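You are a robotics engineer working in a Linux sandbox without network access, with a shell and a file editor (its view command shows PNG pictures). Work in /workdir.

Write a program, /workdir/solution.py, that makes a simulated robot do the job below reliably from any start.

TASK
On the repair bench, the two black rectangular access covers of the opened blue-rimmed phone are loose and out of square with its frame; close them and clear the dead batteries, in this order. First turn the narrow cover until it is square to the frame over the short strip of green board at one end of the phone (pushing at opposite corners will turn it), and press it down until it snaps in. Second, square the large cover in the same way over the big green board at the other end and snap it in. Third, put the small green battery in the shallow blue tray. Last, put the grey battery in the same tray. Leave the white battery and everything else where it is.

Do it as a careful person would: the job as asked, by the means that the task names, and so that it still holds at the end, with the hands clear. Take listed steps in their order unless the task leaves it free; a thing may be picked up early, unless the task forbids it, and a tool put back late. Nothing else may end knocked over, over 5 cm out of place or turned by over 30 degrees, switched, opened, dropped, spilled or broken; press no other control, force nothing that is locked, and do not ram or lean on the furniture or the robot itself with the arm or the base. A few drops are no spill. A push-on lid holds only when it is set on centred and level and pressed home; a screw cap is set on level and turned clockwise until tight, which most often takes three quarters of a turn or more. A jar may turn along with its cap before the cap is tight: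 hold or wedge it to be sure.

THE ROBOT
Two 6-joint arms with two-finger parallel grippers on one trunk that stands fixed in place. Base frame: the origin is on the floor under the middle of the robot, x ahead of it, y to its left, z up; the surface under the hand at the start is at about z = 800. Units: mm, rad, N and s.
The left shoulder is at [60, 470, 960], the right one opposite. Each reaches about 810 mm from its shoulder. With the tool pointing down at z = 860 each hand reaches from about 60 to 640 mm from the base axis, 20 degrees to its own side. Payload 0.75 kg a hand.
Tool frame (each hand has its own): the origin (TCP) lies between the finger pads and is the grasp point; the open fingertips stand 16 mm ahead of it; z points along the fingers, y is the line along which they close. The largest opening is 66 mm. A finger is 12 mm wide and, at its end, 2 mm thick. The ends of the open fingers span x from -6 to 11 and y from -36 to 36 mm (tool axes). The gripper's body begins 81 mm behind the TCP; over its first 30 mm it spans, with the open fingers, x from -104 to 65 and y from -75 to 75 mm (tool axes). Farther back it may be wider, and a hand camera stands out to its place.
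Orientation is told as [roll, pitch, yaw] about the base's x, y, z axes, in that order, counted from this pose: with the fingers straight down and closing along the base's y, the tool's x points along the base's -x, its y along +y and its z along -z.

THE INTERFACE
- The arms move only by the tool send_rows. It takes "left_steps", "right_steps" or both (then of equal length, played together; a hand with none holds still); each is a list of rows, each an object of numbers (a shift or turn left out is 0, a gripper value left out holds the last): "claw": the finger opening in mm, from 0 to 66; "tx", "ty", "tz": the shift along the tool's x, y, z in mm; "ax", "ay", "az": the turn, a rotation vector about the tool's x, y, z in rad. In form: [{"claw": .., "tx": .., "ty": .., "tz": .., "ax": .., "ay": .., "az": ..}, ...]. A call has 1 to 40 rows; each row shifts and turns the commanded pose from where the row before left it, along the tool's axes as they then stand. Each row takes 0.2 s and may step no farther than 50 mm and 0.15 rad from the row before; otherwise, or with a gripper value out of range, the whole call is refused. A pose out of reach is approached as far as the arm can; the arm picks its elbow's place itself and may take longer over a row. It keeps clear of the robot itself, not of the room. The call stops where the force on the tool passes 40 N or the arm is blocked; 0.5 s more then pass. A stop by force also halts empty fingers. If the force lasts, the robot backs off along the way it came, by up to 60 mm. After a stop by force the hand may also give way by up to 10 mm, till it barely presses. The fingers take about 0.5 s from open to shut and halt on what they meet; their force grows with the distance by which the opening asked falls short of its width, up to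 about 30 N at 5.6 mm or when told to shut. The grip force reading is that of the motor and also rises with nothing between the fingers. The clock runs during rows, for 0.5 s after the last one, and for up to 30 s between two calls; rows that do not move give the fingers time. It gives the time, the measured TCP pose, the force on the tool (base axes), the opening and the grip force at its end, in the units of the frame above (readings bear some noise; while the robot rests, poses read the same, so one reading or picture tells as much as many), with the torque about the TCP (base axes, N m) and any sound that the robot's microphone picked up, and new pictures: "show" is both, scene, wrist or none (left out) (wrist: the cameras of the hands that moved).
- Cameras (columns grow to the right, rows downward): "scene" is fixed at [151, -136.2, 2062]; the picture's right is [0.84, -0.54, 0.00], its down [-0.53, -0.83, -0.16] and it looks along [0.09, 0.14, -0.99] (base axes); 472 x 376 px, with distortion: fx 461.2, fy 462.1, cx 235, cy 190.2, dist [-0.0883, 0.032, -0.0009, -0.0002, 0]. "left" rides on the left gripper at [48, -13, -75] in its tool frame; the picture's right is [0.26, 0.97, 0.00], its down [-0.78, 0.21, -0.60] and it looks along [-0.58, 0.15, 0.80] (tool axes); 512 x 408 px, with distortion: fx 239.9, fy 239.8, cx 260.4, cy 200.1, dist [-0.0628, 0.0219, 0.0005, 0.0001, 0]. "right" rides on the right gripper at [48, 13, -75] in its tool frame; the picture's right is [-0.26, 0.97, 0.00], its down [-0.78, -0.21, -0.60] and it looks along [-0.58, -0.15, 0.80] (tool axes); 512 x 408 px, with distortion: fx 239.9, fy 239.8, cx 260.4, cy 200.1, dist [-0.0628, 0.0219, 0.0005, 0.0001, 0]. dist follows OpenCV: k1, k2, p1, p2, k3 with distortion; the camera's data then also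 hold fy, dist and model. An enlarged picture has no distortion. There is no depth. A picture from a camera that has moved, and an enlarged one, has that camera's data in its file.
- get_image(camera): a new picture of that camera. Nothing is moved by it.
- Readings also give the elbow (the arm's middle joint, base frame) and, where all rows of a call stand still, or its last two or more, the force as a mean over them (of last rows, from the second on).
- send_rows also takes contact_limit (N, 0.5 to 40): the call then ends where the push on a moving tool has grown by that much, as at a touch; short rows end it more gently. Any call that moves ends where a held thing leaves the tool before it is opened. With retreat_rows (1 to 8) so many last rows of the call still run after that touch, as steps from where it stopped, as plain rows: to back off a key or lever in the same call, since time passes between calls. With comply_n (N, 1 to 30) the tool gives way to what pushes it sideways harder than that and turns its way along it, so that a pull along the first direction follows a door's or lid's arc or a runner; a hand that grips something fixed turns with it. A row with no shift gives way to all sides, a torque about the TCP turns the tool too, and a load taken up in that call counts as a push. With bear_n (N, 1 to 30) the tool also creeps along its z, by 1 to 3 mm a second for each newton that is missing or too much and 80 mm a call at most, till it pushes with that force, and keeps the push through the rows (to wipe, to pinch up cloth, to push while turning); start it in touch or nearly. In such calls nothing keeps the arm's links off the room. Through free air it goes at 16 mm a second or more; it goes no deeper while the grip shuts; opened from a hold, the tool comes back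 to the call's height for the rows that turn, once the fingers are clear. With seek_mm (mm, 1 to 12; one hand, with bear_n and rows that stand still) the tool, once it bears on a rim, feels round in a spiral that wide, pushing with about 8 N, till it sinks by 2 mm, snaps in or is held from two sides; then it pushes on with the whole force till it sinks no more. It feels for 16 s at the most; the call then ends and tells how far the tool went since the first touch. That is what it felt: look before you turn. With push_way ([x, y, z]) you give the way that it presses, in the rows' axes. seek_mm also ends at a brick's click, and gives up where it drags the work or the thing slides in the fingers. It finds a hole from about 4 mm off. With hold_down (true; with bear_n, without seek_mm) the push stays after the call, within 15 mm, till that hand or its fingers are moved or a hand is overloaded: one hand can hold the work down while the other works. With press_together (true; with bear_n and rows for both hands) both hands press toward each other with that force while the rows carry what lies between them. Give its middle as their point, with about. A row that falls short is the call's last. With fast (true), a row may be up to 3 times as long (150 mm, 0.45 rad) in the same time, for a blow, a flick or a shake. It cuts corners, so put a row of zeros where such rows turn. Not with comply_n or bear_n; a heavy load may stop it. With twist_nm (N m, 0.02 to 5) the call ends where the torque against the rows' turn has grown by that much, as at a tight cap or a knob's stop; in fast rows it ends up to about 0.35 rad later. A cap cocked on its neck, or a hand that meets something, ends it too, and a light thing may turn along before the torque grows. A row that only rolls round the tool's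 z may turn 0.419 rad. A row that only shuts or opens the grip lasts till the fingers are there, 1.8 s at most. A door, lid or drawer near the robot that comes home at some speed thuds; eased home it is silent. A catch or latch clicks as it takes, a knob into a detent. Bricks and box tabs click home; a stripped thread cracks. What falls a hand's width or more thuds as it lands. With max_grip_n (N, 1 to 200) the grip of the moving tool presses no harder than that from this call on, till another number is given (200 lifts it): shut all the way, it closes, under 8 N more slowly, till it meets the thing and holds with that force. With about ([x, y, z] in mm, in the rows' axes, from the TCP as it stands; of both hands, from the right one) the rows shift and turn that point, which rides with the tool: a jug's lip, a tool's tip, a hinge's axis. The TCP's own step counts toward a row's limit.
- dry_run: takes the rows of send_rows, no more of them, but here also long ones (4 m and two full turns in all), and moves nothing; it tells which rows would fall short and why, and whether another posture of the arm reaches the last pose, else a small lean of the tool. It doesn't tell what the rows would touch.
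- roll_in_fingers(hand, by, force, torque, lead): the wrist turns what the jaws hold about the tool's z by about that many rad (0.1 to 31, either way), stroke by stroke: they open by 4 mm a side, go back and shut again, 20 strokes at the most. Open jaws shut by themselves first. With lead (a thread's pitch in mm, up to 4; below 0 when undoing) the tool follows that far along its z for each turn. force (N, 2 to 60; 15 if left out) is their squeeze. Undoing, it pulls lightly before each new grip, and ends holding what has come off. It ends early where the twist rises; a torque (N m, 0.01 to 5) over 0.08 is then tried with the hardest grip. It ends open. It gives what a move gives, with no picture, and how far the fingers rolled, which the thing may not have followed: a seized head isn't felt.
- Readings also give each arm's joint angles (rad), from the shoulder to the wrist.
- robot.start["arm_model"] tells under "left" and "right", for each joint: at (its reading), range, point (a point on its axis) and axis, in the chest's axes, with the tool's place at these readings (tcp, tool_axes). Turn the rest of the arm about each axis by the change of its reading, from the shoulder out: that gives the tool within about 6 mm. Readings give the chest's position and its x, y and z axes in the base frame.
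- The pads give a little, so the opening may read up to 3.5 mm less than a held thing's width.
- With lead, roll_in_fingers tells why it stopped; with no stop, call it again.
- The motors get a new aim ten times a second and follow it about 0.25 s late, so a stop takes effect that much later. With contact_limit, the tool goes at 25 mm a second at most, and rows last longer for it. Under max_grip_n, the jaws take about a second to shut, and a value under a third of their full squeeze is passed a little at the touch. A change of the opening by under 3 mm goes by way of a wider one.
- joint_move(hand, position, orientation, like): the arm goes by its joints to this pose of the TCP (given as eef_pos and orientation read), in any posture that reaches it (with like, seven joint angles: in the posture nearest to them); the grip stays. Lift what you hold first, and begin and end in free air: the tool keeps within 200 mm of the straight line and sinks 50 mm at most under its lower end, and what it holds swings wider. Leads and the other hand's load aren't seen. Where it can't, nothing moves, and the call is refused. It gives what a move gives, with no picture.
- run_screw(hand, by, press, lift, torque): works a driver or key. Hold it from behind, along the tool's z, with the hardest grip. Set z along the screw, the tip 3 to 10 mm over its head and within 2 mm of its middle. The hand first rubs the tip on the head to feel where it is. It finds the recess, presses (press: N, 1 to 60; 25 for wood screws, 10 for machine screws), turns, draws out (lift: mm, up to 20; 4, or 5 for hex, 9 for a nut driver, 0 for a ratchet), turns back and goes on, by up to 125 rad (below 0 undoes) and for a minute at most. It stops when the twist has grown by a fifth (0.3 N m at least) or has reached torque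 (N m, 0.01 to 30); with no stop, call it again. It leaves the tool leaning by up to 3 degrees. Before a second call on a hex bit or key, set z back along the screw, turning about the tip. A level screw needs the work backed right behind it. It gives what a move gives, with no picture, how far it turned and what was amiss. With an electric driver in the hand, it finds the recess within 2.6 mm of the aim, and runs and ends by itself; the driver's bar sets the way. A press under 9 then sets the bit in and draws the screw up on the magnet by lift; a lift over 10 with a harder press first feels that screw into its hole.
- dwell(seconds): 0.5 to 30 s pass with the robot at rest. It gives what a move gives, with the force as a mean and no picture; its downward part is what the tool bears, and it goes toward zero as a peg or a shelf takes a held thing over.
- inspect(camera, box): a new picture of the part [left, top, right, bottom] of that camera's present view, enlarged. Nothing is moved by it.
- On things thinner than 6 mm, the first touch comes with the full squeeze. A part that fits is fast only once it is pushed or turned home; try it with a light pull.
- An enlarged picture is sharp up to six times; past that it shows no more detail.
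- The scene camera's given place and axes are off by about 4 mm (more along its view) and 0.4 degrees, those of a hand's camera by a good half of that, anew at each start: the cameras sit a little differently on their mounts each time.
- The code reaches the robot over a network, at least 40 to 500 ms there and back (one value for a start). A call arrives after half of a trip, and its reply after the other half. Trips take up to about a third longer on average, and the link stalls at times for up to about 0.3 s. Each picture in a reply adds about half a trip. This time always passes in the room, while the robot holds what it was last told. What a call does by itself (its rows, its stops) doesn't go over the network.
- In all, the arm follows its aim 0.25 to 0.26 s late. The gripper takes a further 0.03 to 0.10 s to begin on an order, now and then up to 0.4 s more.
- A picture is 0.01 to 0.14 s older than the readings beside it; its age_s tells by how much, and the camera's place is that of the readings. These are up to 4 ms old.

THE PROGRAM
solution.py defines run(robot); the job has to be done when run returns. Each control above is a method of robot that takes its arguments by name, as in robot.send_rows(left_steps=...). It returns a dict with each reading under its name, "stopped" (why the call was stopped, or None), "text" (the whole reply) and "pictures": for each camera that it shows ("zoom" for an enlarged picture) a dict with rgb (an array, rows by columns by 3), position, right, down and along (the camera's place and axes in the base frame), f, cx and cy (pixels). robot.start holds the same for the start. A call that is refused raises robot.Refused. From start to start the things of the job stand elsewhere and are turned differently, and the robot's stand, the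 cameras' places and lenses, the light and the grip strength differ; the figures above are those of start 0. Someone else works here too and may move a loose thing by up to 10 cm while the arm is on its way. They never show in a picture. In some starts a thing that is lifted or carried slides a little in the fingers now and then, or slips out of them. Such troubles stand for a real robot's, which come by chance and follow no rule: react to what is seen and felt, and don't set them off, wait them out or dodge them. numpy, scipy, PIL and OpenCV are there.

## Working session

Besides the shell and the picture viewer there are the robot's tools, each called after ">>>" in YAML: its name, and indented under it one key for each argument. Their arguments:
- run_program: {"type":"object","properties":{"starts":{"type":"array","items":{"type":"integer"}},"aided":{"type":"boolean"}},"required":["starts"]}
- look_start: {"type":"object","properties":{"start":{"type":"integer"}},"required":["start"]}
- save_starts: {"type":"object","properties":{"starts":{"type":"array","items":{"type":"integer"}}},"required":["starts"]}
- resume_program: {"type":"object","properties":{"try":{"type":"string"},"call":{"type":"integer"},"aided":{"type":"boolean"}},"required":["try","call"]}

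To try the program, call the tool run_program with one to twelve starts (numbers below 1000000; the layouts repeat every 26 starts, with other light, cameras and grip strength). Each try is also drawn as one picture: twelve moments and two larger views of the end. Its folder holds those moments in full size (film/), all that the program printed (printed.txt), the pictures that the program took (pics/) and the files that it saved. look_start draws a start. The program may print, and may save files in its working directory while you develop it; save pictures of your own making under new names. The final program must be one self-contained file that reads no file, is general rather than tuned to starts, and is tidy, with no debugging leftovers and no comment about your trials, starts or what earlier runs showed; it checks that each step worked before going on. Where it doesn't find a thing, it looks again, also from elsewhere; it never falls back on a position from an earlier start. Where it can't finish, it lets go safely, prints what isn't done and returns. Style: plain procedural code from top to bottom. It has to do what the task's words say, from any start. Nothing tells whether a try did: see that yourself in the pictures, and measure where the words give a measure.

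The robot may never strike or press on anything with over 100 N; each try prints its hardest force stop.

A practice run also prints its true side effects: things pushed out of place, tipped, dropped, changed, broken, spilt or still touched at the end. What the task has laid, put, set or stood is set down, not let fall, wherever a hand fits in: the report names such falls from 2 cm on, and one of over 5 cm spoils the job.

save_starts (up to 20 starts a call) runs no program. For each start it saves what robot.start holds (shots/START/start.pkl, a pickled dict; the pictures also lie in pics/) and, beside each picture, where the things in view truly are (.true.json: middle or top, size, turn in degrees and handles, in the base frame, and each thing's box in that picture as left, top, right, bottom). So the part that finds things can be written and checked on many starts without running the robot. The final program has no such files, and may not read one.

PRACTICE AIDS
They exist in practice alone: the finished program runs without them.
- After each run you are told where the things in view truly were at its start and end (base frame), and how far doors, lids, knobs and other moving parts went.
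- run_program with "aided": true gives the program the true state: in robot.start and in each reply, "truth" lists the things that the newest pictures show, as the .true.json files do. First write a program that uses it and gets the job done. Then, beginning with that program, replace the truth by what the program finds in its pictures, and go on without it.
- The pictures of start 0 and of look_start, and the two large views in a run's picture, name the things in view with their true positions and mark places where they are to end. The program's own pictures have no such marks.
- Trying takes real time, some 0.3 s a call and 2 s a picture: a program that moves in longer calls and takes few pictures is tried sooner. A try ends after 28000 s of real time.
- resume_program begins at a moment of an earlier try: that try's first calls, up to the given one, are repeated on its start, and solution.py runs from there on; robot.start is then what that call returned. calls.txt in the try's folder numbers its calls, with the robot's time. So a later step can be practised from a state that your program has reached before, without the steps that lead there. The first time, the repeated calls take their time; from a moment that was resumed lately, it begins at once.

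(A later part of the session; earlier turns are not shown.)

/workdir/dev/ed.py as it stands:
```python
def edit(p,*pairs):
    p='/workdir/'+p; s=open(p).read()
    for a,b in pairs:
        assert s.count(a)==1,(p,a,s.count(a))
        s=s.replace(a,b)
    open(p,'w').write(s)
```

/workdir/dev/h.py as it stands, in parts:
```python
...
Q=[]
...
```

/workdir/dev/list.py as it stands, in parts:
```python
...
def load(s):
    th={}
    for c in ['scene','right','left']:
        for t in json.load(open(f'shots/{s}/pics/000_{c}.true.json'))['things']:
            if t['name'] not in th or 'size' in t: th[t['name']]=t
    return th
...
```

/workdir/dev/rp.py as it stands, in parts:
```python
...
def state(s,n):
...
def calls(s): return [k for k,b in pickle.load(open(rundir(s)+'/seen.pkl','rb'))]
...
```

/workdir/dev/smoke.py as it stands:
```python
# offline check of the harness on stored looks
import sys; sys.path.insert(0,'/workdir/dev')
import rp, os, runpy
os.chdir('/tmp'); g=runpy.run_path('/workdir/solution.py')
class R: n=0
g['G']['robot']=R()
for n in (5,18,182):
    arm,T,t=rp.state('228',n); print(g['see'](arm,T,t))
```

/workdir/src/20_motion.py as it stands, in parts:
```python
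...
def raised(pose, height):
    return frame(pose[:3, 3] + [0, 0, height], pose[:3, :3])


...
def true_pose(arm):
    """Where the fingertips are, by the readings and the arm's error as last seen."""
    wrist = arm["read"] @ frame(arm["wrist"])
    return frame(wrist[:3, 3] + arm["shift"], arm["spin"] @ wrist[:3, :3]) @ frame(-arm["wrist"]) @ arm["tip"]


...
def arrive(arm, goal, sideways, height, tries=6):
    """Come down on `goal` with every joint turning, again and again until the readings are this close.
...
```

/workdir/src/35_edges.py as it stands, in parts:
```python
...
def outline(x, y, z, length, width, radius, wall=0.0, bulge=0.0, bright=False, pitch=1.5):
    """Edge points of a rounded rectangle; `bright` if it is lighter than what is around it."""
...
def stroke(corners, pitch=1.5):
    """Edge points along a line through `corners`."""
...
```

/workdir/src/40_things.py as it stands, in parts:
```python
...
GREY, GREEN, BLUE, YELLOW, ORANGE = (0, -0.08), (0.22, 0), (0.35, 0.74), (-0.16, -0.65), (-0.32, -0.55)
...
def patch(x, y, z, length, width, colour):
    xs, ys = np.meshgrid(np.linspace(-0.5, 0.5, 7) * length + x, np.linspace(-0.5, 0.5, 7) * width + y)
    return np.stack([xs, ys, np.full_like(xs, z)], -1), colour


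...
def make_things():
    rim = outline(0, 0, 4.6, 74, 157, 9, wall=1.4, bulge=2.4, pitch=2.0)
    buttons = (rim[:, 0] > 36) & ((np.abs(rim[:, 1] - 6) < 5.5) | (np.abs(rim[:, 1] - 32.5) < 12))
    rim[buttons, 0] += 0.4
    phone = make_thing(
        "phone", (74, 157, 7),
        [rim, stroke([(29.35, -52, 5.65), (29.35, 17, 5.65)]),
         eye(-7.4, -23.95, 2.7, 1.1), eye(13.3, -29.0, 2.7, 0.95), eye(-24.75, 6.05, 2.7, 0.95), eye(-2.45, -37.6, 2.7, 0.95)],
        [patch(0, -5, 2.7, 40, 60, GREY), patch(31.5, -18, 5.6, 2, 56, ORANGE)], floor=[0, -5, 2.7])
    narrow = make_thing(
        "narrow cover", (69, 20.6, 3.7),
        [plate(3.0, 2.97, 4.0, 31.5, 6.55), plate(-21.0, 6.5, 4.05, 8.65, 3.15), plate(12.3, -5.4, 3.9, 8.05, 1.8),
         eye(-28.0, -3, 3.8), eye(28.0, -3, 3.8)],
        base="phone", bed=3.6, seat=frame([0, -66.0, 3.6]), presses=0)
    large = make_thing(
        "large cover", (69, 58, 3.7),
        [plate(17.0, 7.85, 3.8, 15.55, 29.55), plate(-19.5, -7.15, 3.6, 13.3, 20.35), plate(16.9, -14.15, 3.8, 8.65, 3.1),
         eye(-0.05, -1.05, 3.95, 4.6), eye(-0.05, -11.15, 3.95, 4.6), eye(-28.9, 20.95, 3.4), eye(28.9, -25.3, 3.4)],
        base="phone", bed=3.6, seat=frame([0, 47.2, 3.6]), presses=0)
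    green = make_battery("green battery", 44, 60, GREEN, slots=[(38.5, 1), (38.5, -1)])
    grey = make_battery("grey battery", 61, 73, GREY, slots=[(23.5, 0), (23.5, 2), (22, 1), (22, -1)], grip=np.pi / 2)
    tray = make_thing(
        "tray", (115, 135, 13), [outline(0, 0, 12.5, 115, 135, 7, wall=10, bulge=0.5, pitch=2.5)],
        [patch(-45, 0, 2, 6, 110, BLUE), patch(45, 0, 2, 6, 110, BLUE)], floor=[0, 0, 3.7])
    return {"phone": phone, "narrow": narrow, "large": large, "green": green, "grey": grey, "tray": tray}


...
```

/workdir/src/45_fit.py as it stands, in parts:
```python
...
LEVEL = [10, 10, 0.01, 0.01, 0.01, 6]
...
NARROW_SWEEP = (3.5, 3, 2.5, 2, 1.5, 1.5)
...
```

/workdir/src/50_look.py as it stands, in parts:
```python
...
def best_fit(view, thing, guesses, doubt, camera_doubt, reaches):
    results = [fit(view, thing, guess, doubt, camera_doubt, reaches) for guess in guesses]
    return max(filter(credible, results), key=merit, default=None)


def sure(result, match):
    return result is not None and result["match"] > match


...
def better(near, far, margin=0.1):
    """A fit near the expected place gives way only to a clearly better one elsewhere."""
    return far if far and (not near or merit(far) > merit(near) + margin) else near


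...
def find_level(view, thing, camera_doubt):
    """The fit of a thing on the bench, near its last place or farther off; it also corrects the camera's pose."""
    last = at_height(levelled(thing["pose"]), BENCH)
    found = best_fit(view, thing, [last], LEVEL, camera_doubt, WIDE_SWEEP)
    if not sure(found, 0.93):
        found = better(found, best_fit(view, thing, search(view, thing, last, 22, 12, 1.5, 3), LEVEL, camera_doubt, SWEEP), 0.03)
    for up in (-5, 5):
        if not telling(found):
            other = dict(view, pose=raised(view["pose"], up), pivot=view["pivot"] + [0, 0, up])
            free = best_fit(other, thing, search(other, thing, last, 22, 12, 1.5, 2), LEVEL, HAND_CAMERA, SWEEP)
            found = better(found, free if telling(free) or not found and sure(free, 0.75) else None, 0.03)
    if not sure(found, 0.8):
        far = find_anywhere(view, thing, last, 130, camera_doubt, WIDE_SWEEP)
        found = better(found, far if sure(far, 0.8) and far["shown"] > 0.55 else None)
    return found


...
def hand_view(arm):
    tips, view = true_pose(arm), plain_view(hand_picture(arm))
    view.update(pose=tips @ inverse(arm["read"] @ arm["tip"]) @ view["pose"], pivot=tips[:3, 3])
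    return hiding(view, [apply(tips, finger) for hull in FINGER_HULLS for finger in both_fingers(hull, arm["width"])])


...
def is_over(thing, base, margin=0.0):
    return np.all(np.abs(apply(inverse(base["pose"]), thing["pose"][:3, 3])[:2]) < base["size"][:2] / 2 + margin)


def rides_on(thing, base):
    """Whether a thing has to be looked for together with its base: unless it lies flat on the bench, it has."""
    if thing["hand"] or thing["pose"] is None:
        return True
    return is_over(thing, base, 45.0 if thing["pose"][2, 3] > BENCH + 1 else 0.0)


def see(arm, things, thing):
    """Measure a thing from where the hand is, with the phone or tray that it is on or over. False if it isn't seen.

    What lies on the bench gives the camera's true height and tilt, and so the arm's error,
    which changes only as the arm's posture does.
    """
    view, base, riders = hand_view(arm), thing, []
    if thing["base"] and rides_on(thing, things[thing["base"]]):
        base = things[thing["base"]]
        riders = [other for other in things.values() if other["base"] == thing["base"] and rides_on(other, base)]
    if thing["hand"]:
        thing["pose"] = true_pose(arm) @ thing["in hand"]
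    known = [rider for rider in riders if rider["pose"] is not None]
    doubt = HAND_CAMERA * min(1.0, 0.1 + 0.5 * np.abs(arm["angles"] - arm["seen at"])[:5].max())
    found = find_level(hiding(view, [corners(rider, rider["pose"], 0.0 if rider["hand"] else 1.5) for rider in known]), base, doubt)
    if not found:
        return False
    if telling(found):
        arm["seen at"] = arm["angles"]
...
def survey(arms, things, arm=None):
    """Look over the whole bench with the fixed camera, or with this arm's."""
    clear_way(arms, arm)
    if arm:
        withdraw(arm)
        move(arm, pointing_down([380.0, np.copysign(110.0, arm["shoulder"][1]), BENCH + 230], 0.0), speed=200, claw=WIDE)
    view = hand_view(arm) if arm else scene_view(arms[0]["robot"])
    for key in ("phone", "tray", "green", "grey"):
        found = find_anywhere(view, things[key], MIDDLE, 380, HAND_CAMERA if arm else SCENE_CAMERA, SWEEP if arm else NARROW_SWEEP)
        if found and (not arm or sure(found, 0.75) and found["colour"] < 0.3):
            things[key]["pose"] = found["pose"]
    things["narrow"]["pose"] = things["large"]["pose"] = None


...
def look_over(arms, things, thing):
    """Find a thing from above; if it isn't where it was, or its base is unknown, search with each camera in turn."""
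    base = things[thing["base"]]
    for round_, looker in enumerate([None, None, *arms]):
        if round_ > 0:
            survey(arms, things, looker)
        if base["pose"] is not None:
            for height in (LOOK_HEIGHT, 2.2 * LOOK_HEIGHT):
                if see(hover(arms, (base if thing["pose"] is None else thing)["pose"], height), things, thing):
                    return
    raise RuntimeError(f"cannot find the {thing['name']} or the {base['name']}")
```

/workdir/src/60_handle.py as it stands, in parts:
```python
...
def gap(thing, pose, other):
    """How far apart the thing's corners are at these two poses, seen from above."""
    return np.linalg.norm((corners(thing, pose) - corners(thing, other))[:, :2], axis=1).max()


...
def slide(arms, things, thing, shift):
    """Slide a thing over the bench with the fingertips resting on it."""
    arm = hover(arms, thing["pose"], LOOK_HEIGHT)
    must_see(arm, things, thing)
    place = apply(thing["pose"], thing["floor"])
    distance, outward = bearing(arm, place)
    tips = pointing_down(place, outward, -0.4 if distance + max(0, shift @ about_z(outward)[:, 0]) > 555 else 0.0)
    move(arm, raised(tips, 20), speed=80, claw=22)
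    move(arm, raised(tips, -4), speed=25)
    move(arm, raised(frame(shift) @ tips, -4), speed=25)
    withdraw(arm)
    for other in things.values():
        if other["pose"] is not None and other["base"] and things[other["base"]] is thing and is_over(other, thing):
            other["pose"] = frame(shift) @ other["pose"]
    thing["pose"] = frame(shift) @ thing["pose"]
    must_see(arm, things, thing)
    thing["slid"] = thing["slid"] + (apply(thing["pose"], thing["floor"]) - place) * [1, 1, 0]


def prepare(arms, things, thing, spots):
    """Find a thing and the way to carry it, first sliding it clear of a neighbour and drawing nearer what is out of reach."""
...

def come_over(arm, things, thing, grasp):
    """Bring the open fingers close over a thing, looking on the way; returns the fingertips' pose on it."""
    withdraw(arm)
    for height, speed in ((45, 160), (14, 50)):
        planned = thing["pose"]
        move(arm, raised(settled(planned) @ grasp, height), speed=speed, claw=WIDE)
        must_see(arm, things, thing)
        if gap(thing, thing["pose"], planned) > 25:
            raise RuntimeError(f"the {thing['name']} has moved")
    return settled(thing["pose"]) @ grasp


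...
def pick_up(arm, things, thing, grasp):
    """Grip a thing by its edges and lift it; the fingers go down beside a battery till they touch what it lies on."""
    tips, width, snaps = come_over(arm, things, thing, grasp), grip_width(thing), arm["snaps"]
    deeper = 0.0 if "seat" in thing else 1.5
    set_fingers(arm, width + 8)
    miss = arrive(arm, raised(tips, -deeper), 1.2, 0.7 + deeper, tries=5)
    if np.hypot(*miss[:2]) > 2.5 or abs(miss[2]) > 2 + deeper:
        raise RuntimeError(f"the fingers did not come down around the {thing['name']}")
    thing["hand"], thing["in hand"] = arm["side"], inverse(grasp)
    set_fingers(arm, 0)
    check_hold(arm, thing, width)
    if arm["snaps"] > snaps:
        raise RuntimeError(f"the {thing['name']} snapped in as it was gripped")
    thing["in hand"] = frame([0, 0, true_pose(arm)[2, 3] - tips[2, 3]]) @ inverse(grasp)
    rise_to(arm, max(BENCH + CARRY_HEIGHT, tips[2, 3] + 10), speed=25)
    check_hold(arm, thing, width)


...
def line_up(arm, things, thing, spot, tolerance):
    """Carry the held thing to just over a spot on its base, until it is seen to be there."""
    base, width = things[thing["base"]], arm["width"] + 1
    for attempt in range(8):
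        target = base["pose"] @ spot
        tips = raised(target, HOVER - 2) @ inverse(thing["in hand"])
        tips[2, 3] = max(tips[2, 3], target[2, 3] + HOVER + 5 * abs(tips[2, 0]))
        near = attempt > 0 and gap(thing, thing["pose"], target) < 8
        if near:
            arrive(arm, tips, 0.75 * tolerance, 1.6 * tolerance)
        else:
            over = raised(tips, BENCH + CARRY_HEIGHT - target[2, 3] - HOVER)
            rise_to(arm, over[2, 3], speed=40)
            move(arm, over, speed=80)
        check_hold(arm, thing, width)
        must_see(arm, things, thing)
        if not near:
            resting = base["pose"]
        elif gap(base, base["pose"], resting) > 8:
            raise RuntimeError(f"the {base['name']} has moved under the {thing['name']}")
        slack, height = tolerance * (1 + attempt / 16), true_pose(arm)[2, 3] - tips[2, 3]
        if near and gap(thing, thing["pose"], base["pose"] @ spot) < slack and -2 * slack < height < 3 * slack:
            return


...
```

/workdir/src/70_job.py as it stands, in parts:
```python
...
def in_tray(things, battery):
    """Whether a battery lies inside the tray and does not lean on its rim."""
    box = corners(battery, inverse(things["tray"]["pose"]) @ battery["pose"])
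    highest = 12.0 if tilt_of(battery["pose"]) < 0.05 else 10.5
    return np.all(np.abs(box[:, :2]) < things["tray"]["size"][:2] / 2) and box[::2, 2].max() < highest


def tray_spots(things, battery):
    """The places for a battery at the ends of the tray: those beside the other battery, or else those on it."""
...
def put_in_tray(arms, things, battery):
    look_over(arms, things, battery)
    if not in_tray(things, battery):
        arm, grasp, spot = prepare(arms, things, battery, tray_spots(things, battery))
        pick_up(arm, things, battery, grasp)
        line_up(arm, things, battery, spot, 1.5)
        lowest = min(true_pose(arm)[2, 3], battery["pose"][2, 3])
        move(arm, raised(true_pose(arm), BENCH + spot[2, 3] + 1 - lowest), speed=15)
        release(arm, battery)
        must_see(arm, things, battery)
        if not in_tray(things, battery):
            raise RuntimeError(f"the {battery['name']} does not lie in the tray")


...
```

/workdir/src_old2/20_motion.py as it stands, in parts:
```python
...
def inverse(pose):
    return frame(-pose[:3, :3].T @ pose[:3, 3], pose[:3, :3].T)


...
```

```bash
cd /workdir && cat > dev/reg2.py <<'E'
# replay all looks of the runs from a number on; save to dev/REG_name.pkl; compare with another
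from rp import *
from multiprocessing import Pool
cv2.setNumThreads(1)
g=see.__globals__; Q=[]
for nm in ('find_level','find_loose'):
    def mk(old):
        def new(v,t,*a):
            r=old(v,t,*a); Q.append((t['name'][:5],r and (r['match'],r['shown'],r['colour']))); return r
        return new
    g[nm]=mk(g[nm])
def one(d):
    out={}
    for n in calls(d):
        arm,T,t=state(d,n); Q.clear(); ok=see(arm,T,t); b=T[t['base']] if t['base'] and rides_on(t,T[t['base']]) else None
        rel=None if t['pose'] is None else inverse(b['pose'])@t['pose'] if b else t['pose']
        out[d[9:]+':%d'%n]=(ok,list(Q),rel,true_pose(arm)[2,3],t)
    return {k:v[:4] for k,v in out.items()}
if __name__=='__main__':
    ds=[os.path.basename(d) for d in sorted(glob.glob('runs/*')) if int(os.path.basename(d)[:3])>=int(sys.argv[1]) and os.path.exists(d+'/seen.pkl')]
    R={}
    for o in Pool(2).map(one,ds,1): R.update(o)
    pickle.dump(R,open(f'dev/REG_{sys.argv[2]}.pkl','wb'))
    f=lambda v:str(v[0])[0]+' '+' '.join(k+(' %.2f/%.2f/%.2f'%r if r else ' -') for k,r in v[1])
    M={}
    for v in R.values():
        for k,r in v[1]: M.setdefault(k,[]).append(r[0] if r else 0)
    print(len(R),'not seen',sum(not v[0] for v in R.values()),{k:round(float(np.mean(v)),3) for k,v in M.items()})
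    if len(sys.argv)>3:
        O=pickle.load(open(f'dev/REG_{sys.argv[3]}.pkl','rb'))
        for k,v in R.items():
            if k not in O: continue
            o=O[k]; d=0 if v[2] is None or o[2] is None else np.abs((v[2]-o[2])[:3,3]).max()
            if o[0]!=v[0] or v[0] and (d>float(os.environ.get('D',0.6)) or abs(v[3]-o[3])>1.2): print(k,f(o),'=>',f(v),'d %.1f dz %.1f'%(d,v[3]-o[3]))
E
export OMP_NUM_THREADS=1; time python3 dev/reg2.py 26 a
python3 - <<'E'
import sys; sys.path.insert(0,'dev')
from ed import edit
edit('src/40_things.py',
("stroke([(29.35, -52, 5.65), (29.35, 17, 5.65)]),","stroke([(29.35, -52, 5.65), (29.35, 17, 5.65)], 3.0),"),
("[patch(-45, 0, 2, 6, 110, BLUE), patch(45, 0, 2, 6, 110, BLUE)]","[(outline(0, 0, 8, 103, 123, 7)[None, :, :3], BLUE)]"))
edit('src/50_look.py',
('''    if not sure(found, 0.93):
''','''    if not sure(found, 0.93):
        found = better(found, best_fit(view, thing, [last], LEVEL, camera_doubt, NARROW_SWEEP), 0.03)
'''))
E
time python3 dev/reg2.py 26 b a
```

```text
623 not seen 49 {'phone': 0.961, 'narro': 0.987, 'large': 0.889, 'green': 0.955, 'tray': 0.921, 'grey ': 0.673}
623 not seen 44 {'phone': 0.965, 'narro': 0.987, 'large': 0.89, 'green': 0.955, 'tray': 0.946, 'grey ': 0.677}
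297:105 T phone 0.98/0.34/0.25 large 0.95/1.00/0.00 => T phone 1.00/0.41/0.25 large 0.95/1.00/0.00 d 1.6 dz -1.7
322:155 F tray - => T tray 0.83/0.53/0.05 grey  0.92/0.70/0.13 d 33.6 dz 0.1
322:157 F tray - => T tray 0.83/0.83/0.08 grey  0.78/1.00/0.12 d 35.0 dz 0.4
331:70 T phone 1.00/0.78/0.06 large 0.81/0.82/0.00 => T phone 1.00/0.76/0.06 large 0.77/0.82/0.00 d 3.4 dz -0.1
331:84 T phone 0.90/0.49/0.09 large 0.78/1.00/0.00 => T phone 1.00/0.44/0.08 large 0.78/1.00/0.00 d 4.5 dz -4.5
331:98 T phone 0.96/0.55/0.07 large 0.76/1.00/0.00 => T phone 0.98/0.50/0.08 large 0.76/1.00/0.00 d 2.2 dz -2.3
331:112 T phone 0.88/0.51/0.08 large 0.76/1.00/0.00 => T phone 0.98/0.51/0.09 large 0.76/1.00/0.00 d 3.1 dz -3.2
331:152 T phone 0.66/0.67/0.08 large 0.99/1.00/0.00 => T phone 0.80/0.60/0.07 large 0.99/1.00/0.00 d 1.2 dz 1.3
341:61 T phone 0.97/0.32/0.25 large 0.78/1.00/0.00 => T phone 1.00/0.40/0.25 large 0.78/1.00/0.00 d 1.1 dz -1.1
345:49 F phone - => T phone 0.90/0.33/0.07 large 0.85/1.00/0.00 d 0.3 dz -0.1
345:111 F tray - => T tray 1.00/0.62/0.04 grey  0.72/0.64/0.02 d 38.9 dz -0.1
345:113 F tray - => T tray 0.97/0.74/0.06 grey  0.91/0.68/0.03 d 39.0 dz 0.4
real	3m39.031s
user	6m39.095s
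sys	0m4.451s

real	3m45.628s
user	6m57.073s
sys	0m4.427s
```

```bash
cd /workdir && python3 - <<'E'
import sys; sys.path.insert(0,'dev')
from ed import edit
edit('src/50_look.py',
('''    view, base, riders = hand_view(arm), thing, []
    if thing["base"] and rides_on(thing, things[thing["base"]]):
        base = things[thing["base"]]
        riders = [other for other in things.values() if other["base"] == thing["base"] and rides_on(other, base)]
''','''    view = hand_view(arm)
    base = things[thing["base"]] if thing["base"] and rides_on(thing, things[thing["base"]]) else thing
    riders = [other for other in things.values() if other["base"] == base["name"] and rides_on(other, base)]
'''),
('''    base = things[thing["base"]]
    for round_, looker''','''    base = things.get(thing["base"], thing)
    for round_, looker'''),
('''    raise RuntimeError(f"cannot find the {thing['name']} or the {base['name']}")''',
'''    raise RuntimeError(f"cannot find the {(base if base['pose'] is None else thing)['name']}")'''))
edit('src/60_handle.py',
('''    miss = arrive(arm, raised(tips, -deeper), 1.2, 0.7 + deeper, tries=5)
    if np.hypot(*miss[:2]) > 2.5 or abs(miss[2]) > 2 + deeper:''','''    miss = arrive(arm, raised(tips, -deeper), 1.2, 0.7 + 1.5 * deeper, tries=5)
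    if np.hypot(*miss[:2]) > 2.5 or abs(miss[2]) > 2 + 1.5 * deeper:'''),
('''    base, width = things[thing["base"]], arm["width"] + 1
    for attempt in range(8):''','''    base, width, places = things[thing["base"]], arm["width"] + 1, []
    for attempt in range(8):'''),
('''        if not near:
            resting = base["pose"]
        elif gap(base, base["pose"], resting) > 8:
''','''        places = places + [base["pose"]] if near else []
        if near and gap(base, places[0], places[-1]) > 7:
'''),
('''        if other["pose"] is not None and other["base"] and things[other["base"]] is thing and is_over(other, thing):''',
'''        if other["pose"] is not None and other["base"] == thing["name"] and is_over(other, thing):'''))
edit('src/70_job.py',
('''    look_over(arms, things, battery)
    if not in_tray(things, battery):
        arm, grasp, spot = prepare(arms, things, battery, tray_spots(things, battery))
''','''    """Look at the battery and the tray, carry it just over the rim and set it down on the tray's floor."""
    look_over(arms, things, battery)
    if not in_tray(things, battery):
        arm, grasp, spot = prepare(arms, things, battery, tray_spots(things, battery))
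        planned = things["tray"]["pose"]
        look_over([arm], things, things["tray"])
        check_still(things["tray"], planned)
'''))
edit('src/60_handle.py',
('''def come_over(''','''def check_still(thing, planned):
    if gap(thing, thing["pose"], planned) > 30:
        raise RuntimeError(f"the {thing['name']} has moved")


def come_over('''),
('''        if gap(thing, thing["pose"], planned) > 25:
            raise RuntimeError(f"the {thing['name']} has moved")
''','''        check_still(thing, planned)
'''))
E
dev/lg 357 1 75 | cut -c1-125
```

```text
 5 r z859.7 phone 0.86/0.87/0.08 narro 1.00/0.99/0.00 large 0.93/0.68/0.00 rel [0.5 17.3 0 -34.4] base [443.9 -82.6 -19.2]
plan right [0 0 180] [-66 0] [514 497]
 7 r z848.1 phone 0.96/0.76/0.11 narro 0.99/1/0.00 rel [0.8 17.1 0 -34.4] base [443.9 -78.4 -19.2]
 9 r z818.4 phone 0.96/0.70/0.14 narro 0.99/1/0.00 rel [0.8 17 0 -34.4] base [444.2 -79.2 -19.3]
 arrive x2 b [0 -0.5 -0.3] [-0 0.7 0.3] z804.1
 16 r H z822.3 phone 0.90/0.44/0.11 narro 0.98/0.91/0.00 rel [2.8 2.9 18.7 0.1 0 -0.2] base [442.2 -80.4 -19.1]
 arrive x1 b [0.1 -0.6 -0.1] [-0.3 0.3 -0.9] z809.8
 18 r H z809.0 phone 0.88/0.44/0.13 narro 0.98/0.91/0.00 rel [-1 0.9 5.4 0.2 0.1 -0.2] base [442.2 -81.2 -19.1]
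 arrive x6 b [1 0 1.6] [-1.2 -0.7 -0.7] z809.8
 25 r H z809.3 phone 0.89/0.43/0.14 narro 0.98/0.91/0.00 rel [-0.4 -0.3 5.7 -0.2 0.1 0.1] base [441.7 -81.8 -19.3]
 30 r z848.9 phone 0.94/0.64/0.11 narro 1.00/1/0.00 rel [0.1 0 0 -0.3] base [441.3 -80.6 -19.2]
 32 r z818.7 phone 0.91/0.61/0.15 narro 1.00/1/0.00 rel [-0 -0.1 0 -0.3] base [441.6 -81.5 -19.3]
 arrive x2 b [0.4 -0.2 0.6] [-0.8 1 -0.1] z807.8
 press 6 35
 HEARD 36 snap
 39 r z859.3 phone 0.94/0.64/0.10 narro 1.00/1/0.00 rel [0.4 -0.1 0 -0.3] base [441.5 -80.3 -19.1]
== large cover 39 t 80.2
 41 r z860.2 phone 1.00/0.68/0.09 large 0.97/1/0.00 rel [16.6 7.4 3.4 0 0 66.1] base [443.5 -83.2 -19.1]
plan right [0 -20.6 0 ] [47.2 0 ] [540 576]
 43 r z858.2 phone 0.97/0.22/0.25 large 0.92/1/0.00 rel [16.9 6.8 3.4 0 0 65.7] base [443.8 -82 -19 ]
 45 r z825.1 (any phone 0.76/0.27/0.09) phone 0.76/0.27/0.09 large 0.92/1/0.00 rel [17 6.9 3.4 0 0 66.1] base [443.5 -82.5 -1
 arrive x1 b [0.1 -0.4 0.4] [0.9 0.6 0.6] z810.6
 51 r H z824.1 phone 1.00/0.42/0.25 large 0.95/1/0.00 rel [-2.5 3.9 16.7 0.2 0.1 0.1] base [442.8 -86.7 -19.8]
 arrive x6 b [0.1 -0.9 0.4] [0.7 0.6 0.3] z811.6
 58 r H z811.9 phone 1.00/0.32/0.25 large 0.82/1/0.00 rel [2 1.6 4.5 0.5 -0.1 -0.7] base [441.8 -87.3 -19.3]
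 arrive x6 b [0.1 -0.9 0.4] [-1.9 -1.1 -1.9] z811.6
 65 r H z809.5 phone 1.00/0.37/0.25 large 0.80/1/0.00 rel [0.8 -1.2 2.2 -0.2 0.4 -0.6] base [440.5 -87.3 -18.8]
 arrive x6 b [0.4 -1.2 -0.5] [0 0.1 0.7] z811.6
 72 r H z812.3 phone 1.00/0.33/0.25 large 0.86/1/0.00 rel [0.2 0.3 4.9 0.4 0.4 -0.1] base [440 -87.6 -18.5]
```

```bash
cd /workdir && sed -i 's/raised(target, HOVER - 2)/raised(target, HOVER - 0.5)/' src/60_handle.py && dev/mk dev/none.py && python3 dev/smoke.py
```

```text
True
True
True
```

>>> run_program:
  starts: [372,373,378,380,381,382,384,385]

```text
start 372: the program ran to its end; ended at 249 s after 137 calls; force stops 0; side effects: none; picture: runs/030_start372/film.png
truly, at the start (base frame, mm): blue opened phone middle [362.0, -185.0, 804.0], turned 127.0 degrees; old green battery middle [336.0, -41.0, 802.0], turned 118.0 degrees; shallow blue tray middle [470.0, 10.0, 806.0], turned -90.0 degrees; worn grey battery middle [305.0, 64.0, 802.0], turned -2.0 degrees; board cover middle [309.0, -204.0, 809.0], turned -167.0 degrees; speaker cover middle [401.0, -155.0, 806.0], turned 92.0 degrees; long tweezers middle [639.0, -203.0, 807.0], turned -88.0 degrees; new white battery middle [600.0, -320.0, 806.0], turned -90.0 degrees; brass precision screwdriver middle [635.0, -179.0, 809.0], turned -94.0 degrees; full glue tube middle [648.0, -255.0, 812.0], turned -90.0 degrees; work board middle [665.0, -150.0, 802.0], turned -90.0 degrees; blue back cover middle [645.0, 0.0, 805.0], turned -93.0 degrees
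truly, at the end (base frame, mm): blue opened phone middle [361.0, -185.0, 804.0], turned 127.0 degrees; old green battery middle [431.0, 9.0, 806.0], turned -179.0 degrees; shallow blue tray middle [470.0, 10.0, 806.0], turned -90.0 degrees; worn grey battery middle [489.0, 7.0, 806.0], turned 1.0 degrees; red probe lead middle [498.0, 509.0, 802.0]; black probe lead middle [526.0, 510.0, 802.0]; board cover middle [324.0, -213.0, 805.0], turned 127.0 degrees; new white battery middle [600.0, -320.0, 806.0], turned -90.0 degrees; speaker cover middle [414.0, -145.0, 805.0], turned 127.0 degrees; replacement display middle [640.0, -415.0, 801.0], turned -90.0 degrees; silver phone middle [640.0, -505.0, 804.0], turned -87.0 degrees; board brush middle [620.0, 255.0, 807.0], turned -90.0 degrees; full glue tube middle [648.0, -255.0, 812.0], turned -90.0 degrees; long tweezers middle [639.0, -203.0, 807.0], turned -88.0 degrees; blue cleaning cloth middle [644.0, -618.0, 801.0]
truly, parts that move: tool drawer slides from 0 (shut) to 340 (open) mm: 0 at the start, 0 to 0 on the way, 0 at the end
All done.

start 373: the program ran to its end; ended at 260 s after 135 calls; force stops 0; side effects: none; picture: runs/030_start373/film.png
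truly, at the start (base frame, mm): blue opened phone middle [383.0, -69.0, 804.0], turned -30.0 degrees; old green battery middle [231.0, -48.0, 802.0], turned -143.0 degrees; shallow blue tray middle [307.0, 91.0, 806.0], turned -88.0 degrees; worn grey battery middle [362.0, 275.0, 802.0], turned 65.0 degrees; speaker cover middle [359.0, -112.0, 806.0], turned -65.0 degrees; board cover middle [424.0, -30.0, 809.0], turned 36.0 degrees; long tweezers middle [589.0, -103.0, 807.0], turned -88.0 degrees; brass precision screwdriver middle [585.0, -79.0, 809.0], turned -94.0 degrees; new white battery middle [550.0, -220.0, 806.0], turned -90.0 degrees; blue back cover middle [595.0, 100.0, 805.0], turned -93.0 degrees; full glue tube middle [598.0, -155.0, 812.0], turned -90.0 degrees; work board middle [615.0, -50.0, 802.0], turned -90.0 degrees; board brush middle [570.0, 355.0, 807.0], turned -90.0 degrees
truly, at the end (base frame, mm): blue opened phone middle [382.0, -70.0, 804.0], turned -30.0 degrees; old green battery middle [274.0, 88.0, 806.0], turned -177.0 degrees; shallow blue tray middle [308.0, 92.0, 806.0], turned -88.0 degrees; worn grey battery middle [330.0, 91.0, 806.0], turned 3.0 degrees; red probe lead middle [448.0, 609.0, 802.0]; black probe lead middle [476.0, 610.0, 802.0]; board brush middle [570.0, 355.0, 807.0], turned -90.0 degrees; silver phone middle [590.0, -405.0, 804.0], turned -87.0 degrees; replacement display middle [590.0, -315.0, 801.0], turned -90.0 degrees; blue cleaning cloth middle [594.0, -518.0, 801.0]; new white battery middle [550.0, -220.0, 806.0], turned -90.0 degrees; speaker cover middle [349.0, -127.0, 805.0], turned -30.0 degrees; tool drawer middle [387.0, 511.0, 669.0], slid to 0.0 (shut 0.0, open 340.0);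 iron cord middle [657.0, 253.0, 807.0]; red probe middle [690.0, 545.0, 805.0], turned 90.0 degrees; full glue tube middle [598.0, -155.0, 812.0], turned -90.0 degrees
truly, parts that move: tool drawer slides from 0 (shut) to 340 (open) mm: 0 at the start, 0 to 0 on the way, 0 at the end
Setback: the left hand was stopped: stopped in row 10 (left hand): the held thing left the tool; the commanded pose is now the measured one.
Setback: the left hand was stopped: stopped in row 14 (left hand): the held thing left the tool; the commanded pose is now the measured one.
Setback: the left hand was stopped: stopped in row 8 (left hand): the held thing left the tool; the commanded pose is now the measured one.
All done.

start 378: the program ran to its end; ended at 273 s after 130 calls; force stops 0; side effects: none; picture: runs/030_start378/film.png
truly, at the start (base frame, mm): blue opened phone middle [357.0, -113.0, 804.0], turned -46.0 degrees; old green battery middle [267.0, 14.0, 802.0], turned -95.0 degrees; shallow blue tray middle [410.0, 130.0, 806.0], turned -159.0 degrees; worn grey battery middle [250.0, 112.0, 802.0], turned 55.0 degrees; speaker cover middle [322.0, -147.0, 806.0], turned -81.0 degrees; board cover middle [407.0, -87.0, 809.0], turned 20.0 degrees; long tweezers middle [589.0, -153.0, 807.0], turned -88.0 degrees; brass precision screwdriver middle [585.0, -129.0, 809.0], turned -94.0 degrees; new white battery middle [550.0, -270.0, 806.0], turned -90.0 degrees; board brush middle [570.0, 305.0, 807.0], turned -90.0 degrees; work board middle [615.0, -100.0, 802.0], turned -90.0 degrees; blue back cover middle [595.0, 50.0, 805.0], turned -93.0 degrees; full glue tube middle [598.0, -205.0, 812.0], turned -90.0 degrees; iron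 cord middle [657.0, 203.0, 807.0]
truly, at the end (base frame, mm): blue opened phone middle [354.0, -114.0, 804.0], turned -46.0 degrees; old green battery middle [395.0, 165.0, 806.0], turned -69.0 degrees; shallow blue tray middle [410.0, 130.0, 806.0], turned -159.0 degrees; worn grey battery middle [416.0, 110.0, 806.0], turned 110.0 degrees; red probe lead middle [448.0, 559.0, 802.0]; black probe lead middle [476.0, 560.0, 802.0]; silver phone middle [590.0, -455.0, 804.0], turned -87.0 degrees; replacement display middle [590.0, -365.0, 801.0], turned -90.0 degrees; new white battery middle [550.0, -270.0, 806.0], turned -90.0 degrees; board brush middle [570.0, 305.0, 807.0], turned -90.0 degrees; speaker cover middle [307.0, -160.0, 805.0], turned -46.0 degrees; blue cleaning cloth middle [594.0, -568.0, 801.0]; full glue tube middle [598.0, -205.0, 812.0], turned -90.0 degrees; red probe middle [691.0, 495.0, 805.0], turned 90.0 degrees; board cover middle [388.0, -81.0, 805.0], turned -46.0 degrees; black probe middle [691.0, 525.0, 805.0], turned 90.0 degrees
All done.

start 380: the program ran to its end; ended at 268 s after 131 calls; force stops 0; side effects: none; picture: runs/030_start380/film.png
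truly, at the start (base frame, mm): blue opened phone middle [312.0, -132.0, 804.0], turned -163.0 degrees; old green battery middle [296.0, 0.0, 802.0], turned -179.0 degrees; shallow blue tray middle [414.0, 70.0, 806.0], turned -5.0 degrees; worn grey battery middle [282.0, 230.0, 802.0], turned -77.0 degrees; speaker cover middle [297.0, -85.0, 806.0], turned 162.0 degrees; board cover middle [312.0, -189.0, 809.0], turned -97.0 degrees; board brush middle [570.0, 305.0, 807.0], turned -90.0 degrees; long tweezers middle [589.0, -153.0, 807.0], turned -88.0 degrees; blue back cover middle [595.0, 50.0, 805.0], turned -93.0 degrees; brass precision screwdriver middle [585.0, -129.0, 809.0], turned -94.0 degrees; iron cord middle [657.0, 203.0, 807.0]; work board middle [615.0, -100.0, 802.0], turned -90.0 degrees; new white battery middle [550.0, -270.0, 806.0], turned -90.0 degrees; full glue tube middle [598.0, -205.0, 812.0], turned -90.0 degrees; red probe lead middle [448.0, 559.0, 802.0]; orange opening pick middle [699.0, -157.0, 804.0], turned -70.0 degrees
truly, at the end (base frame, mm): blue opened phone middle [311.0, -132.0, 804.0], turned -162.0 degrees; old green battery middle [418.0, 107.0, 806.0], turned -94.0 degrees; shallow blue tray middle [414.0, 70.0, 806.0], turned -5.0 degrees; worn grey battery middle [412.0, 49.0, 806.0], turned -95.0 degrees; red probe lead middle [448.0, 559.0, 802.0]; black probe lead middle [476.0, 560.0, 802.0]; silver phone middle [590.0, -455.0, 804.0], turned -87.0 degrees; board cover middle [325.0, -177.0, 805.0], turned -162.0 degrees; replacement display middle [590.0, -365.0, 801.0], turned -90.0 degrees; new white battery middle [550.0, -270.0, 806.0], turned -90.0 degrees; board brush middle [570.0, 305.0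, 807.0], turned -90.0 degrees; tool drawer middle [387.0, 461.0, 669.0], slid to 0.0 (shut 0.0, open 340.0); blue cleaning cloth middle [594.0, -568.0, 801.0]; full glue tube middle [598.0, -205.0, 812.0], turned -90.0 degrees; red probe middle [690.0, 495.0, 805.0], turned 90.0 degrees; long tweezers middle [589.0, -153.0, 807.0], turned -88.0 degrees
truly, parts that move: tool drawer slides from 0 (shut) to 340 (open) mm: 0 at the start, 0 to 0 on the way, 0 at the end; multimeter dial turns from 0 (shut) to 60 (open) degrees: 0 at the start, 0 to 0 on the way, 0 at the end; display drawer slides from 0 (shut) to 340 (open) mm: 0 at the start, 0 to 0 on the way, 0 at the end
All done.

start 381: the program ran to its end; ended at 216 s after 124 calls; force stops 0; side effects: none; picture: runs/030_start381/film.png
truly, at the start (base frame, mm): blue opened phone middle [411.0, -136.0, 804.0], turned -80.0 degrees; old green battery middle [325.0, 78.0, 802.0], turned 167.0 degrees; shallow blue tray middle [455.0, 57.0, 806.0], turned -26.0 degrees; worn grey battery middle [322.0, 223.0, 802.0], turned -10.0 degrees; speaker cover middle [363.0, -145.0, 806.0], turned -115.0 degrees; board cover middle [467.0, -143.0, 809.0], turned -14.0 degrees; long tweezers middle [639.0, -153.0, 807.0], turned -88.0 degrees; new white battery middle [600.0, -270.0, 806.0], turned -90.0 degrees; board brush middle [620.0, 305.0, 807.0], turned -90.0 degrees; brass precision screwdriver middle [635.0, -129.0, 809.0], turned -94.0 degrees; full glue tube middle [648.0, -205.0, 812.0], turned -90.0 degrees; work board middle [665.0, -100.0, 802.0], turned -90.0 degrees; blue back cover middle [645.0, 50.0, 805.0], turned -93.0 degrees; iron cord middle [707.0, 203.0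, 807.0]; red probe lead middle [498.0, 559.0, 802.0]; black probe lead middle [526.0, 560.0, 802.0]
truly, at the end (base frame, mm): blue opened phone middle [408.0, -137.0, 804.0], turned -80.0 degrees; old green battery middle [472.0, 91.0, 806.0], turned -116.0 degrees; shallow blue tray middle [455.0, 57.0, 806.0], turned -26.0 degrees; worn grey battery middle [446.0, 38.0, 806.0], turned -116.0 degrees; red probe lead middle [498.0, 559.0, 802.0]; black probe lead middle [526.0, 560.0, 802.0]; speaker cover middle [343.0, -149.0, 805.0], turned -80.0 degrees; new white battery middle [600.0, -270.0, 806.0], turned -90.0 degrees; silver phone middle [640.0, -455.0, 804.0], turned -87.0 degrees; replacement display middle [640.0, -365.0, 801.0], turned -90.0 degrees; board brush middle [620.0, 305.0, 807.0], turned -90.0 degrees; board cover middle [455.0, -129.0, 805.0], turned -80.0 degrees; blue cleaning cloth middle [644.0, -568.0, 801.0]; full glue tube middle [648.0, -205.0, 812.0], turned -90.0 degrees
All done.

start 382: the program ran to its end; ended at 196 s after 115 calls; force stops 0; side effects: none; picture: runs/030_start382/film.png
truly, at the start (base frame, mm): blue opened phone middle [329.0, -80.0, 804.0], turned 57.0 degrees; old green battery middle [303.0, 84.0, 802.0], turned -99.0 degrees; shallow blue tray middle [421.0, 104.0, 806.0], turned -177.0 degrees; worn grey battery middle [290.0, 298.0, 802.0], turned 114.0 degrees; board cover middle [292.0, -37.0, 809.0], turned 123.0 degrees; speaker cover middle [370.0, -106.0, 806.0], turned 23.0 degrees; board brush middle [570.0, 355.0, 807.0], turned -90.0 degrees; long tweezers middle [589.0, -103.0, 807.0], turned -88.0 degrees; new white battery middle [550.0, -220.0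, 806.0], turned -90.0 degrees; brass precision screwdriver middle [585.0, -79.0, 809.0], turned -94.0 degrees; iron cord middle [657.0, 253.0, 807.0]; full glue tube middle [598.0, -155.0, 812.0], turned -90.0 degrees; blue back cover middle [595.0, 100.0, 805.0], turned -93.0 degrees; work board middle [615.0, -50.0, 802.0], turned -90.0 degrees; red probe lead middle [448.0, 609.0, 802.0]; black probe lead middle [476.0, 610.0, 802.0]
truly, at the end (base frame, mm): blue opened phone middle [329.0, -81.0, 804.0], turned 57.0 degrees; old green battery middle [423.0, 68.0, 806.0], turned -87.0 degrees; shallow blue tray middle [423.0, 107.0, 806.0], turned -177.0 degrees; worn grey battery middle [422.0, 129.0, 806.0], turned 93.0 degrees; red probe lead middle [448.0, 609.0, 802.0]; black probe lead middle [476.0, 610.0, 802.0]; board brush middle [570.0, 355.0, 807.0], turned -90.0 degrees; silver phone middle [590.0, -405.0, 804.0], turned -87.0 degrees; replacement display middle [590.0, -315.0, 801.0], turned -90.0 degrees; blue cleaning cloth middle [594.0, -518.0, 801.0]; new white battery middle [550.0, -220.0, 806.0], turned -90.0 degrees; tool drawer middle [387.0, 511.0, 669.0], slid to 0.0 (shut 0.0, open 340.0); speaker cover middle [385.0, -117.0, 805.0], turned 57.0 degrees; iron cord middle [657.0, 253.0, 807.0]; red probe middle [691.0, 545.0, 805.0], turned 90.0 degrees; full glue tube middle [598.0, -155.0, 812.0], turned -90.0 degrees
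truly, parts that move: tare key slides from 0 (shut) to 2 (open) mm: -0 at the start, -0 to -0 on the way, -0 at the end; tool drawer slides from 0 (shut) to 340 (open) mm: 0 at the start, 0 to 0 on the way, 0 at the end
All done.

start 384: the program ran to its end; ended at 269 s after 155 calls; force stops 0; side effects: none; picture: runs/030_start384/film.png
truly, at the start (base frame, mm): blue opened phone middle [463.0, -116.0, 804.0], turned -9.0 degrees; old green battery middle [343.0, 47.0, 802.0], turned -85.0 degrees; shallow blue tray middle [475.0, 196.0, 806.0], turned -92.0 degrees; worn grey battery middle [298.0, 133.0, 802.0], turned -161.0 degrees; speaker cover middle [456.0, -165.0, 806.0], turned -44.0 degrees; board cover middle [488.0, -65.0, 809.0], turned 57.0 degrees; board brush middle [620.0, 305.0, 807.0], turned -90.0 degrees; long tweezers middle [639.0, -153.0, 807.0], turned -88.0 degrees; red probe lead middle [498.0, 559.0, 802.0]; black probe lead middle [526.0, 560.0, 802.0]; brass precision screwdriver middle [635.0, -129.0, 809.0], turned -94.0 degrees; new white battery middle [600.0, -270.0, 806.0], turned -90.0 degrees; work board middle [665.0, -100.0, 802.0], turned -90.0 degrees; full glue tube middle [648.0, -205.0, 812.0], turned -90.0 degrees; blue back cover middle [645.0, 50.0, 805.0], turned -93.0 degrees; iron cord middle [707.0, 203.0, 807.0]
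truly, at the end (base frame, mm): blue opened phone middle [462.0, -117.0, 804.0], turned -9.0 degrees; old green battery middle [510.0, 193.0, 806.0], turned -2.0 degrees; shallow blue tray middle [475.0, 193.0, 806.0], turned -92.0 degrees; worn grey battery middle [452.0, 194.0, 806.0], turned 178.0 degrees; red probe lead middle [498.0, 559.0, 802.0]; speaker cover middle [451.0, -182.0, 805.0], turned -9.0 degrees; silver phone middle [640.0, -455.0, 804.0], turned -87.0 degrees; new white battery middle [600.0, -270.0, 806.0], turned -90.0 degrees; board brush middle [620.0, 305.0, 807.0], turned -90.0 degrees; replacement display middle [640.0, -365.0, 801.0], turned -90.0 degrees; blue cleaning cloth middle [644.0, -568.0, 801.0]; full glue tube middle [648.0, -205.0, 812.0], turned -90.0 degrees; board cover middle [469.0, -71.0, 805.0], turned -9.0 degrees
truly, parts that move: soldering station key slides from 0 (shut) to 2 (open) mm: -0 at the start, -0 to -0 on the way, -0 at the end; tool drawer slides from 0 (shut) to 340 (open) mm: 0 at the start, 0 to 0 on the way, 0 at the end
Setback: the left hand was stopped: stopped in row 10 (left hand): the held thing left the tool; the commanded pose is now the measured one.
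All done.

start 385: the program ran to its end; ended at 229 s after 130 calls; force stops 0; side effects: none; picture: runs/030_start385/film.png
truly, at the start (base frame, mm): blue opened phone middle [339.0, -104.0, 804.0], turned -127.0 degrees; old green battery middle [353.0, 17.0, 802.0], turned -4.0 degrees; shallow blue tray middle [470.0, 60.0, 806.0], turned -90.0 degrees; worn grey battery middle [283.0, 214.0, 802.0], turned -13.0 degrees; board cover middle [373.0, -149.0, 809.0], turned -61.0 degrees; speaker cover middle [299.0, -75.0, 806.0], turned -161.0 degrees; long tweezers middle [639.0, -153.0, 807.0], turned -88.0 degrees; new white battery middle [600.0, -270.0, 806.0], turned -90.0 degrees; brass precision screwdriver middle [635.0, -129.0, 809.0], turned -94.0 degrees; full glue tube middle [648.0, -205.0, 812.0], turned -90.0 degrees; work board middle [665.0, -100.0, 802.0], turned -90.0 degrees; blue back cover middle [645.0, 50.0, 805.0], turned -93.0 degrees
truly, at the end (base frame, mm): blue opened phone middle [337.0, -105.0, 804.0], turned -126.0 degrees; old green battery middle [431.0, 59.0, 806.0], turned 0.0 degrees; shallow blue tray middle [470.0, 57.0, 806.0], turned -90.0 degrees; worn grey battery middle [492.0, 56.0, 806.0], turned 0.0 degrees; red probe lead middle [498.0, 559.0, 802.0]; black probe lead middle [526.0, 560.0, 802.0]; board cover middle [375.0, -133.0, 805.0], turned -126.0 degrees; tool drawer middle [437.0, 461.0, 669.0], slid to 0.0 (shut 0.0, open 340.0); new white battery middle [600.0, -270.0, 806.0], turned -90.0 degrees; board brush middle [620.0, 305.0, 807.0], turned -90.0 degrees; silver phone middle [640.0, -455.0, 804.0], turned -87.0 degrees; replacement display middle [640.0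, -365.0, 801.0], turned -90.0 degrees; blue cleaning cloth middle [644.0, -568.0, 801.0]; speaker cover middle [284.0, -66.0, 805.0], turned -125.0 degrees; full glue tube middle [648.0, -205.0, 812.0], turned -90.0 degrees
truly, parts that move: tool drawer slides from 0 (shut) to 340 (open) mm: 0 at the start, 0 to 0 on the way, 0 at the end
All done.
```

```bash
cd /workdir && dev/sum 372 373 378 380 381 382 384 385 | grep -v "^moves\|move off\|^END" | cut -c1-150
```

```text
--- 372
1 6 4 1 1 2 6 2 5 1 1 4 1 1 
--- 373
!! SETBACK 87 the left hand was stopped: row 10 (left hand): the held thing left the tool
!! SETBACK 107 the left hand was stopped: row 14 (left hand): the held thing left the tool
!! SETBACK 127 the left hand was stopped: row 8 (left hand): the held thing left the tool
2 6 1 1 6 2 1 3 1 1 1 1 1 1 1 1 
--- 378
1 3 1 1 2 5 2 6 4 1 2 2 1 2 1 
--- 380
1 6 6 1 3 6 4 3 1 1 1 1 2 
--- 381
2 1 1 1 3 4 6 2 1 2 1 1 1 1 
--- 382
2 4 1 2 2 1 1 3 2 2 1 1 
--- 384
!! SETBACK 104 the left hand was stopped: row 10 (left hand): the held thing left the tool
5 5 3 1 3 4 6 6 1 2 1 1 1 2 3 1 
--- 385
2 3 1 1 1 3 6 6 1 1 1 1 4 2 
```

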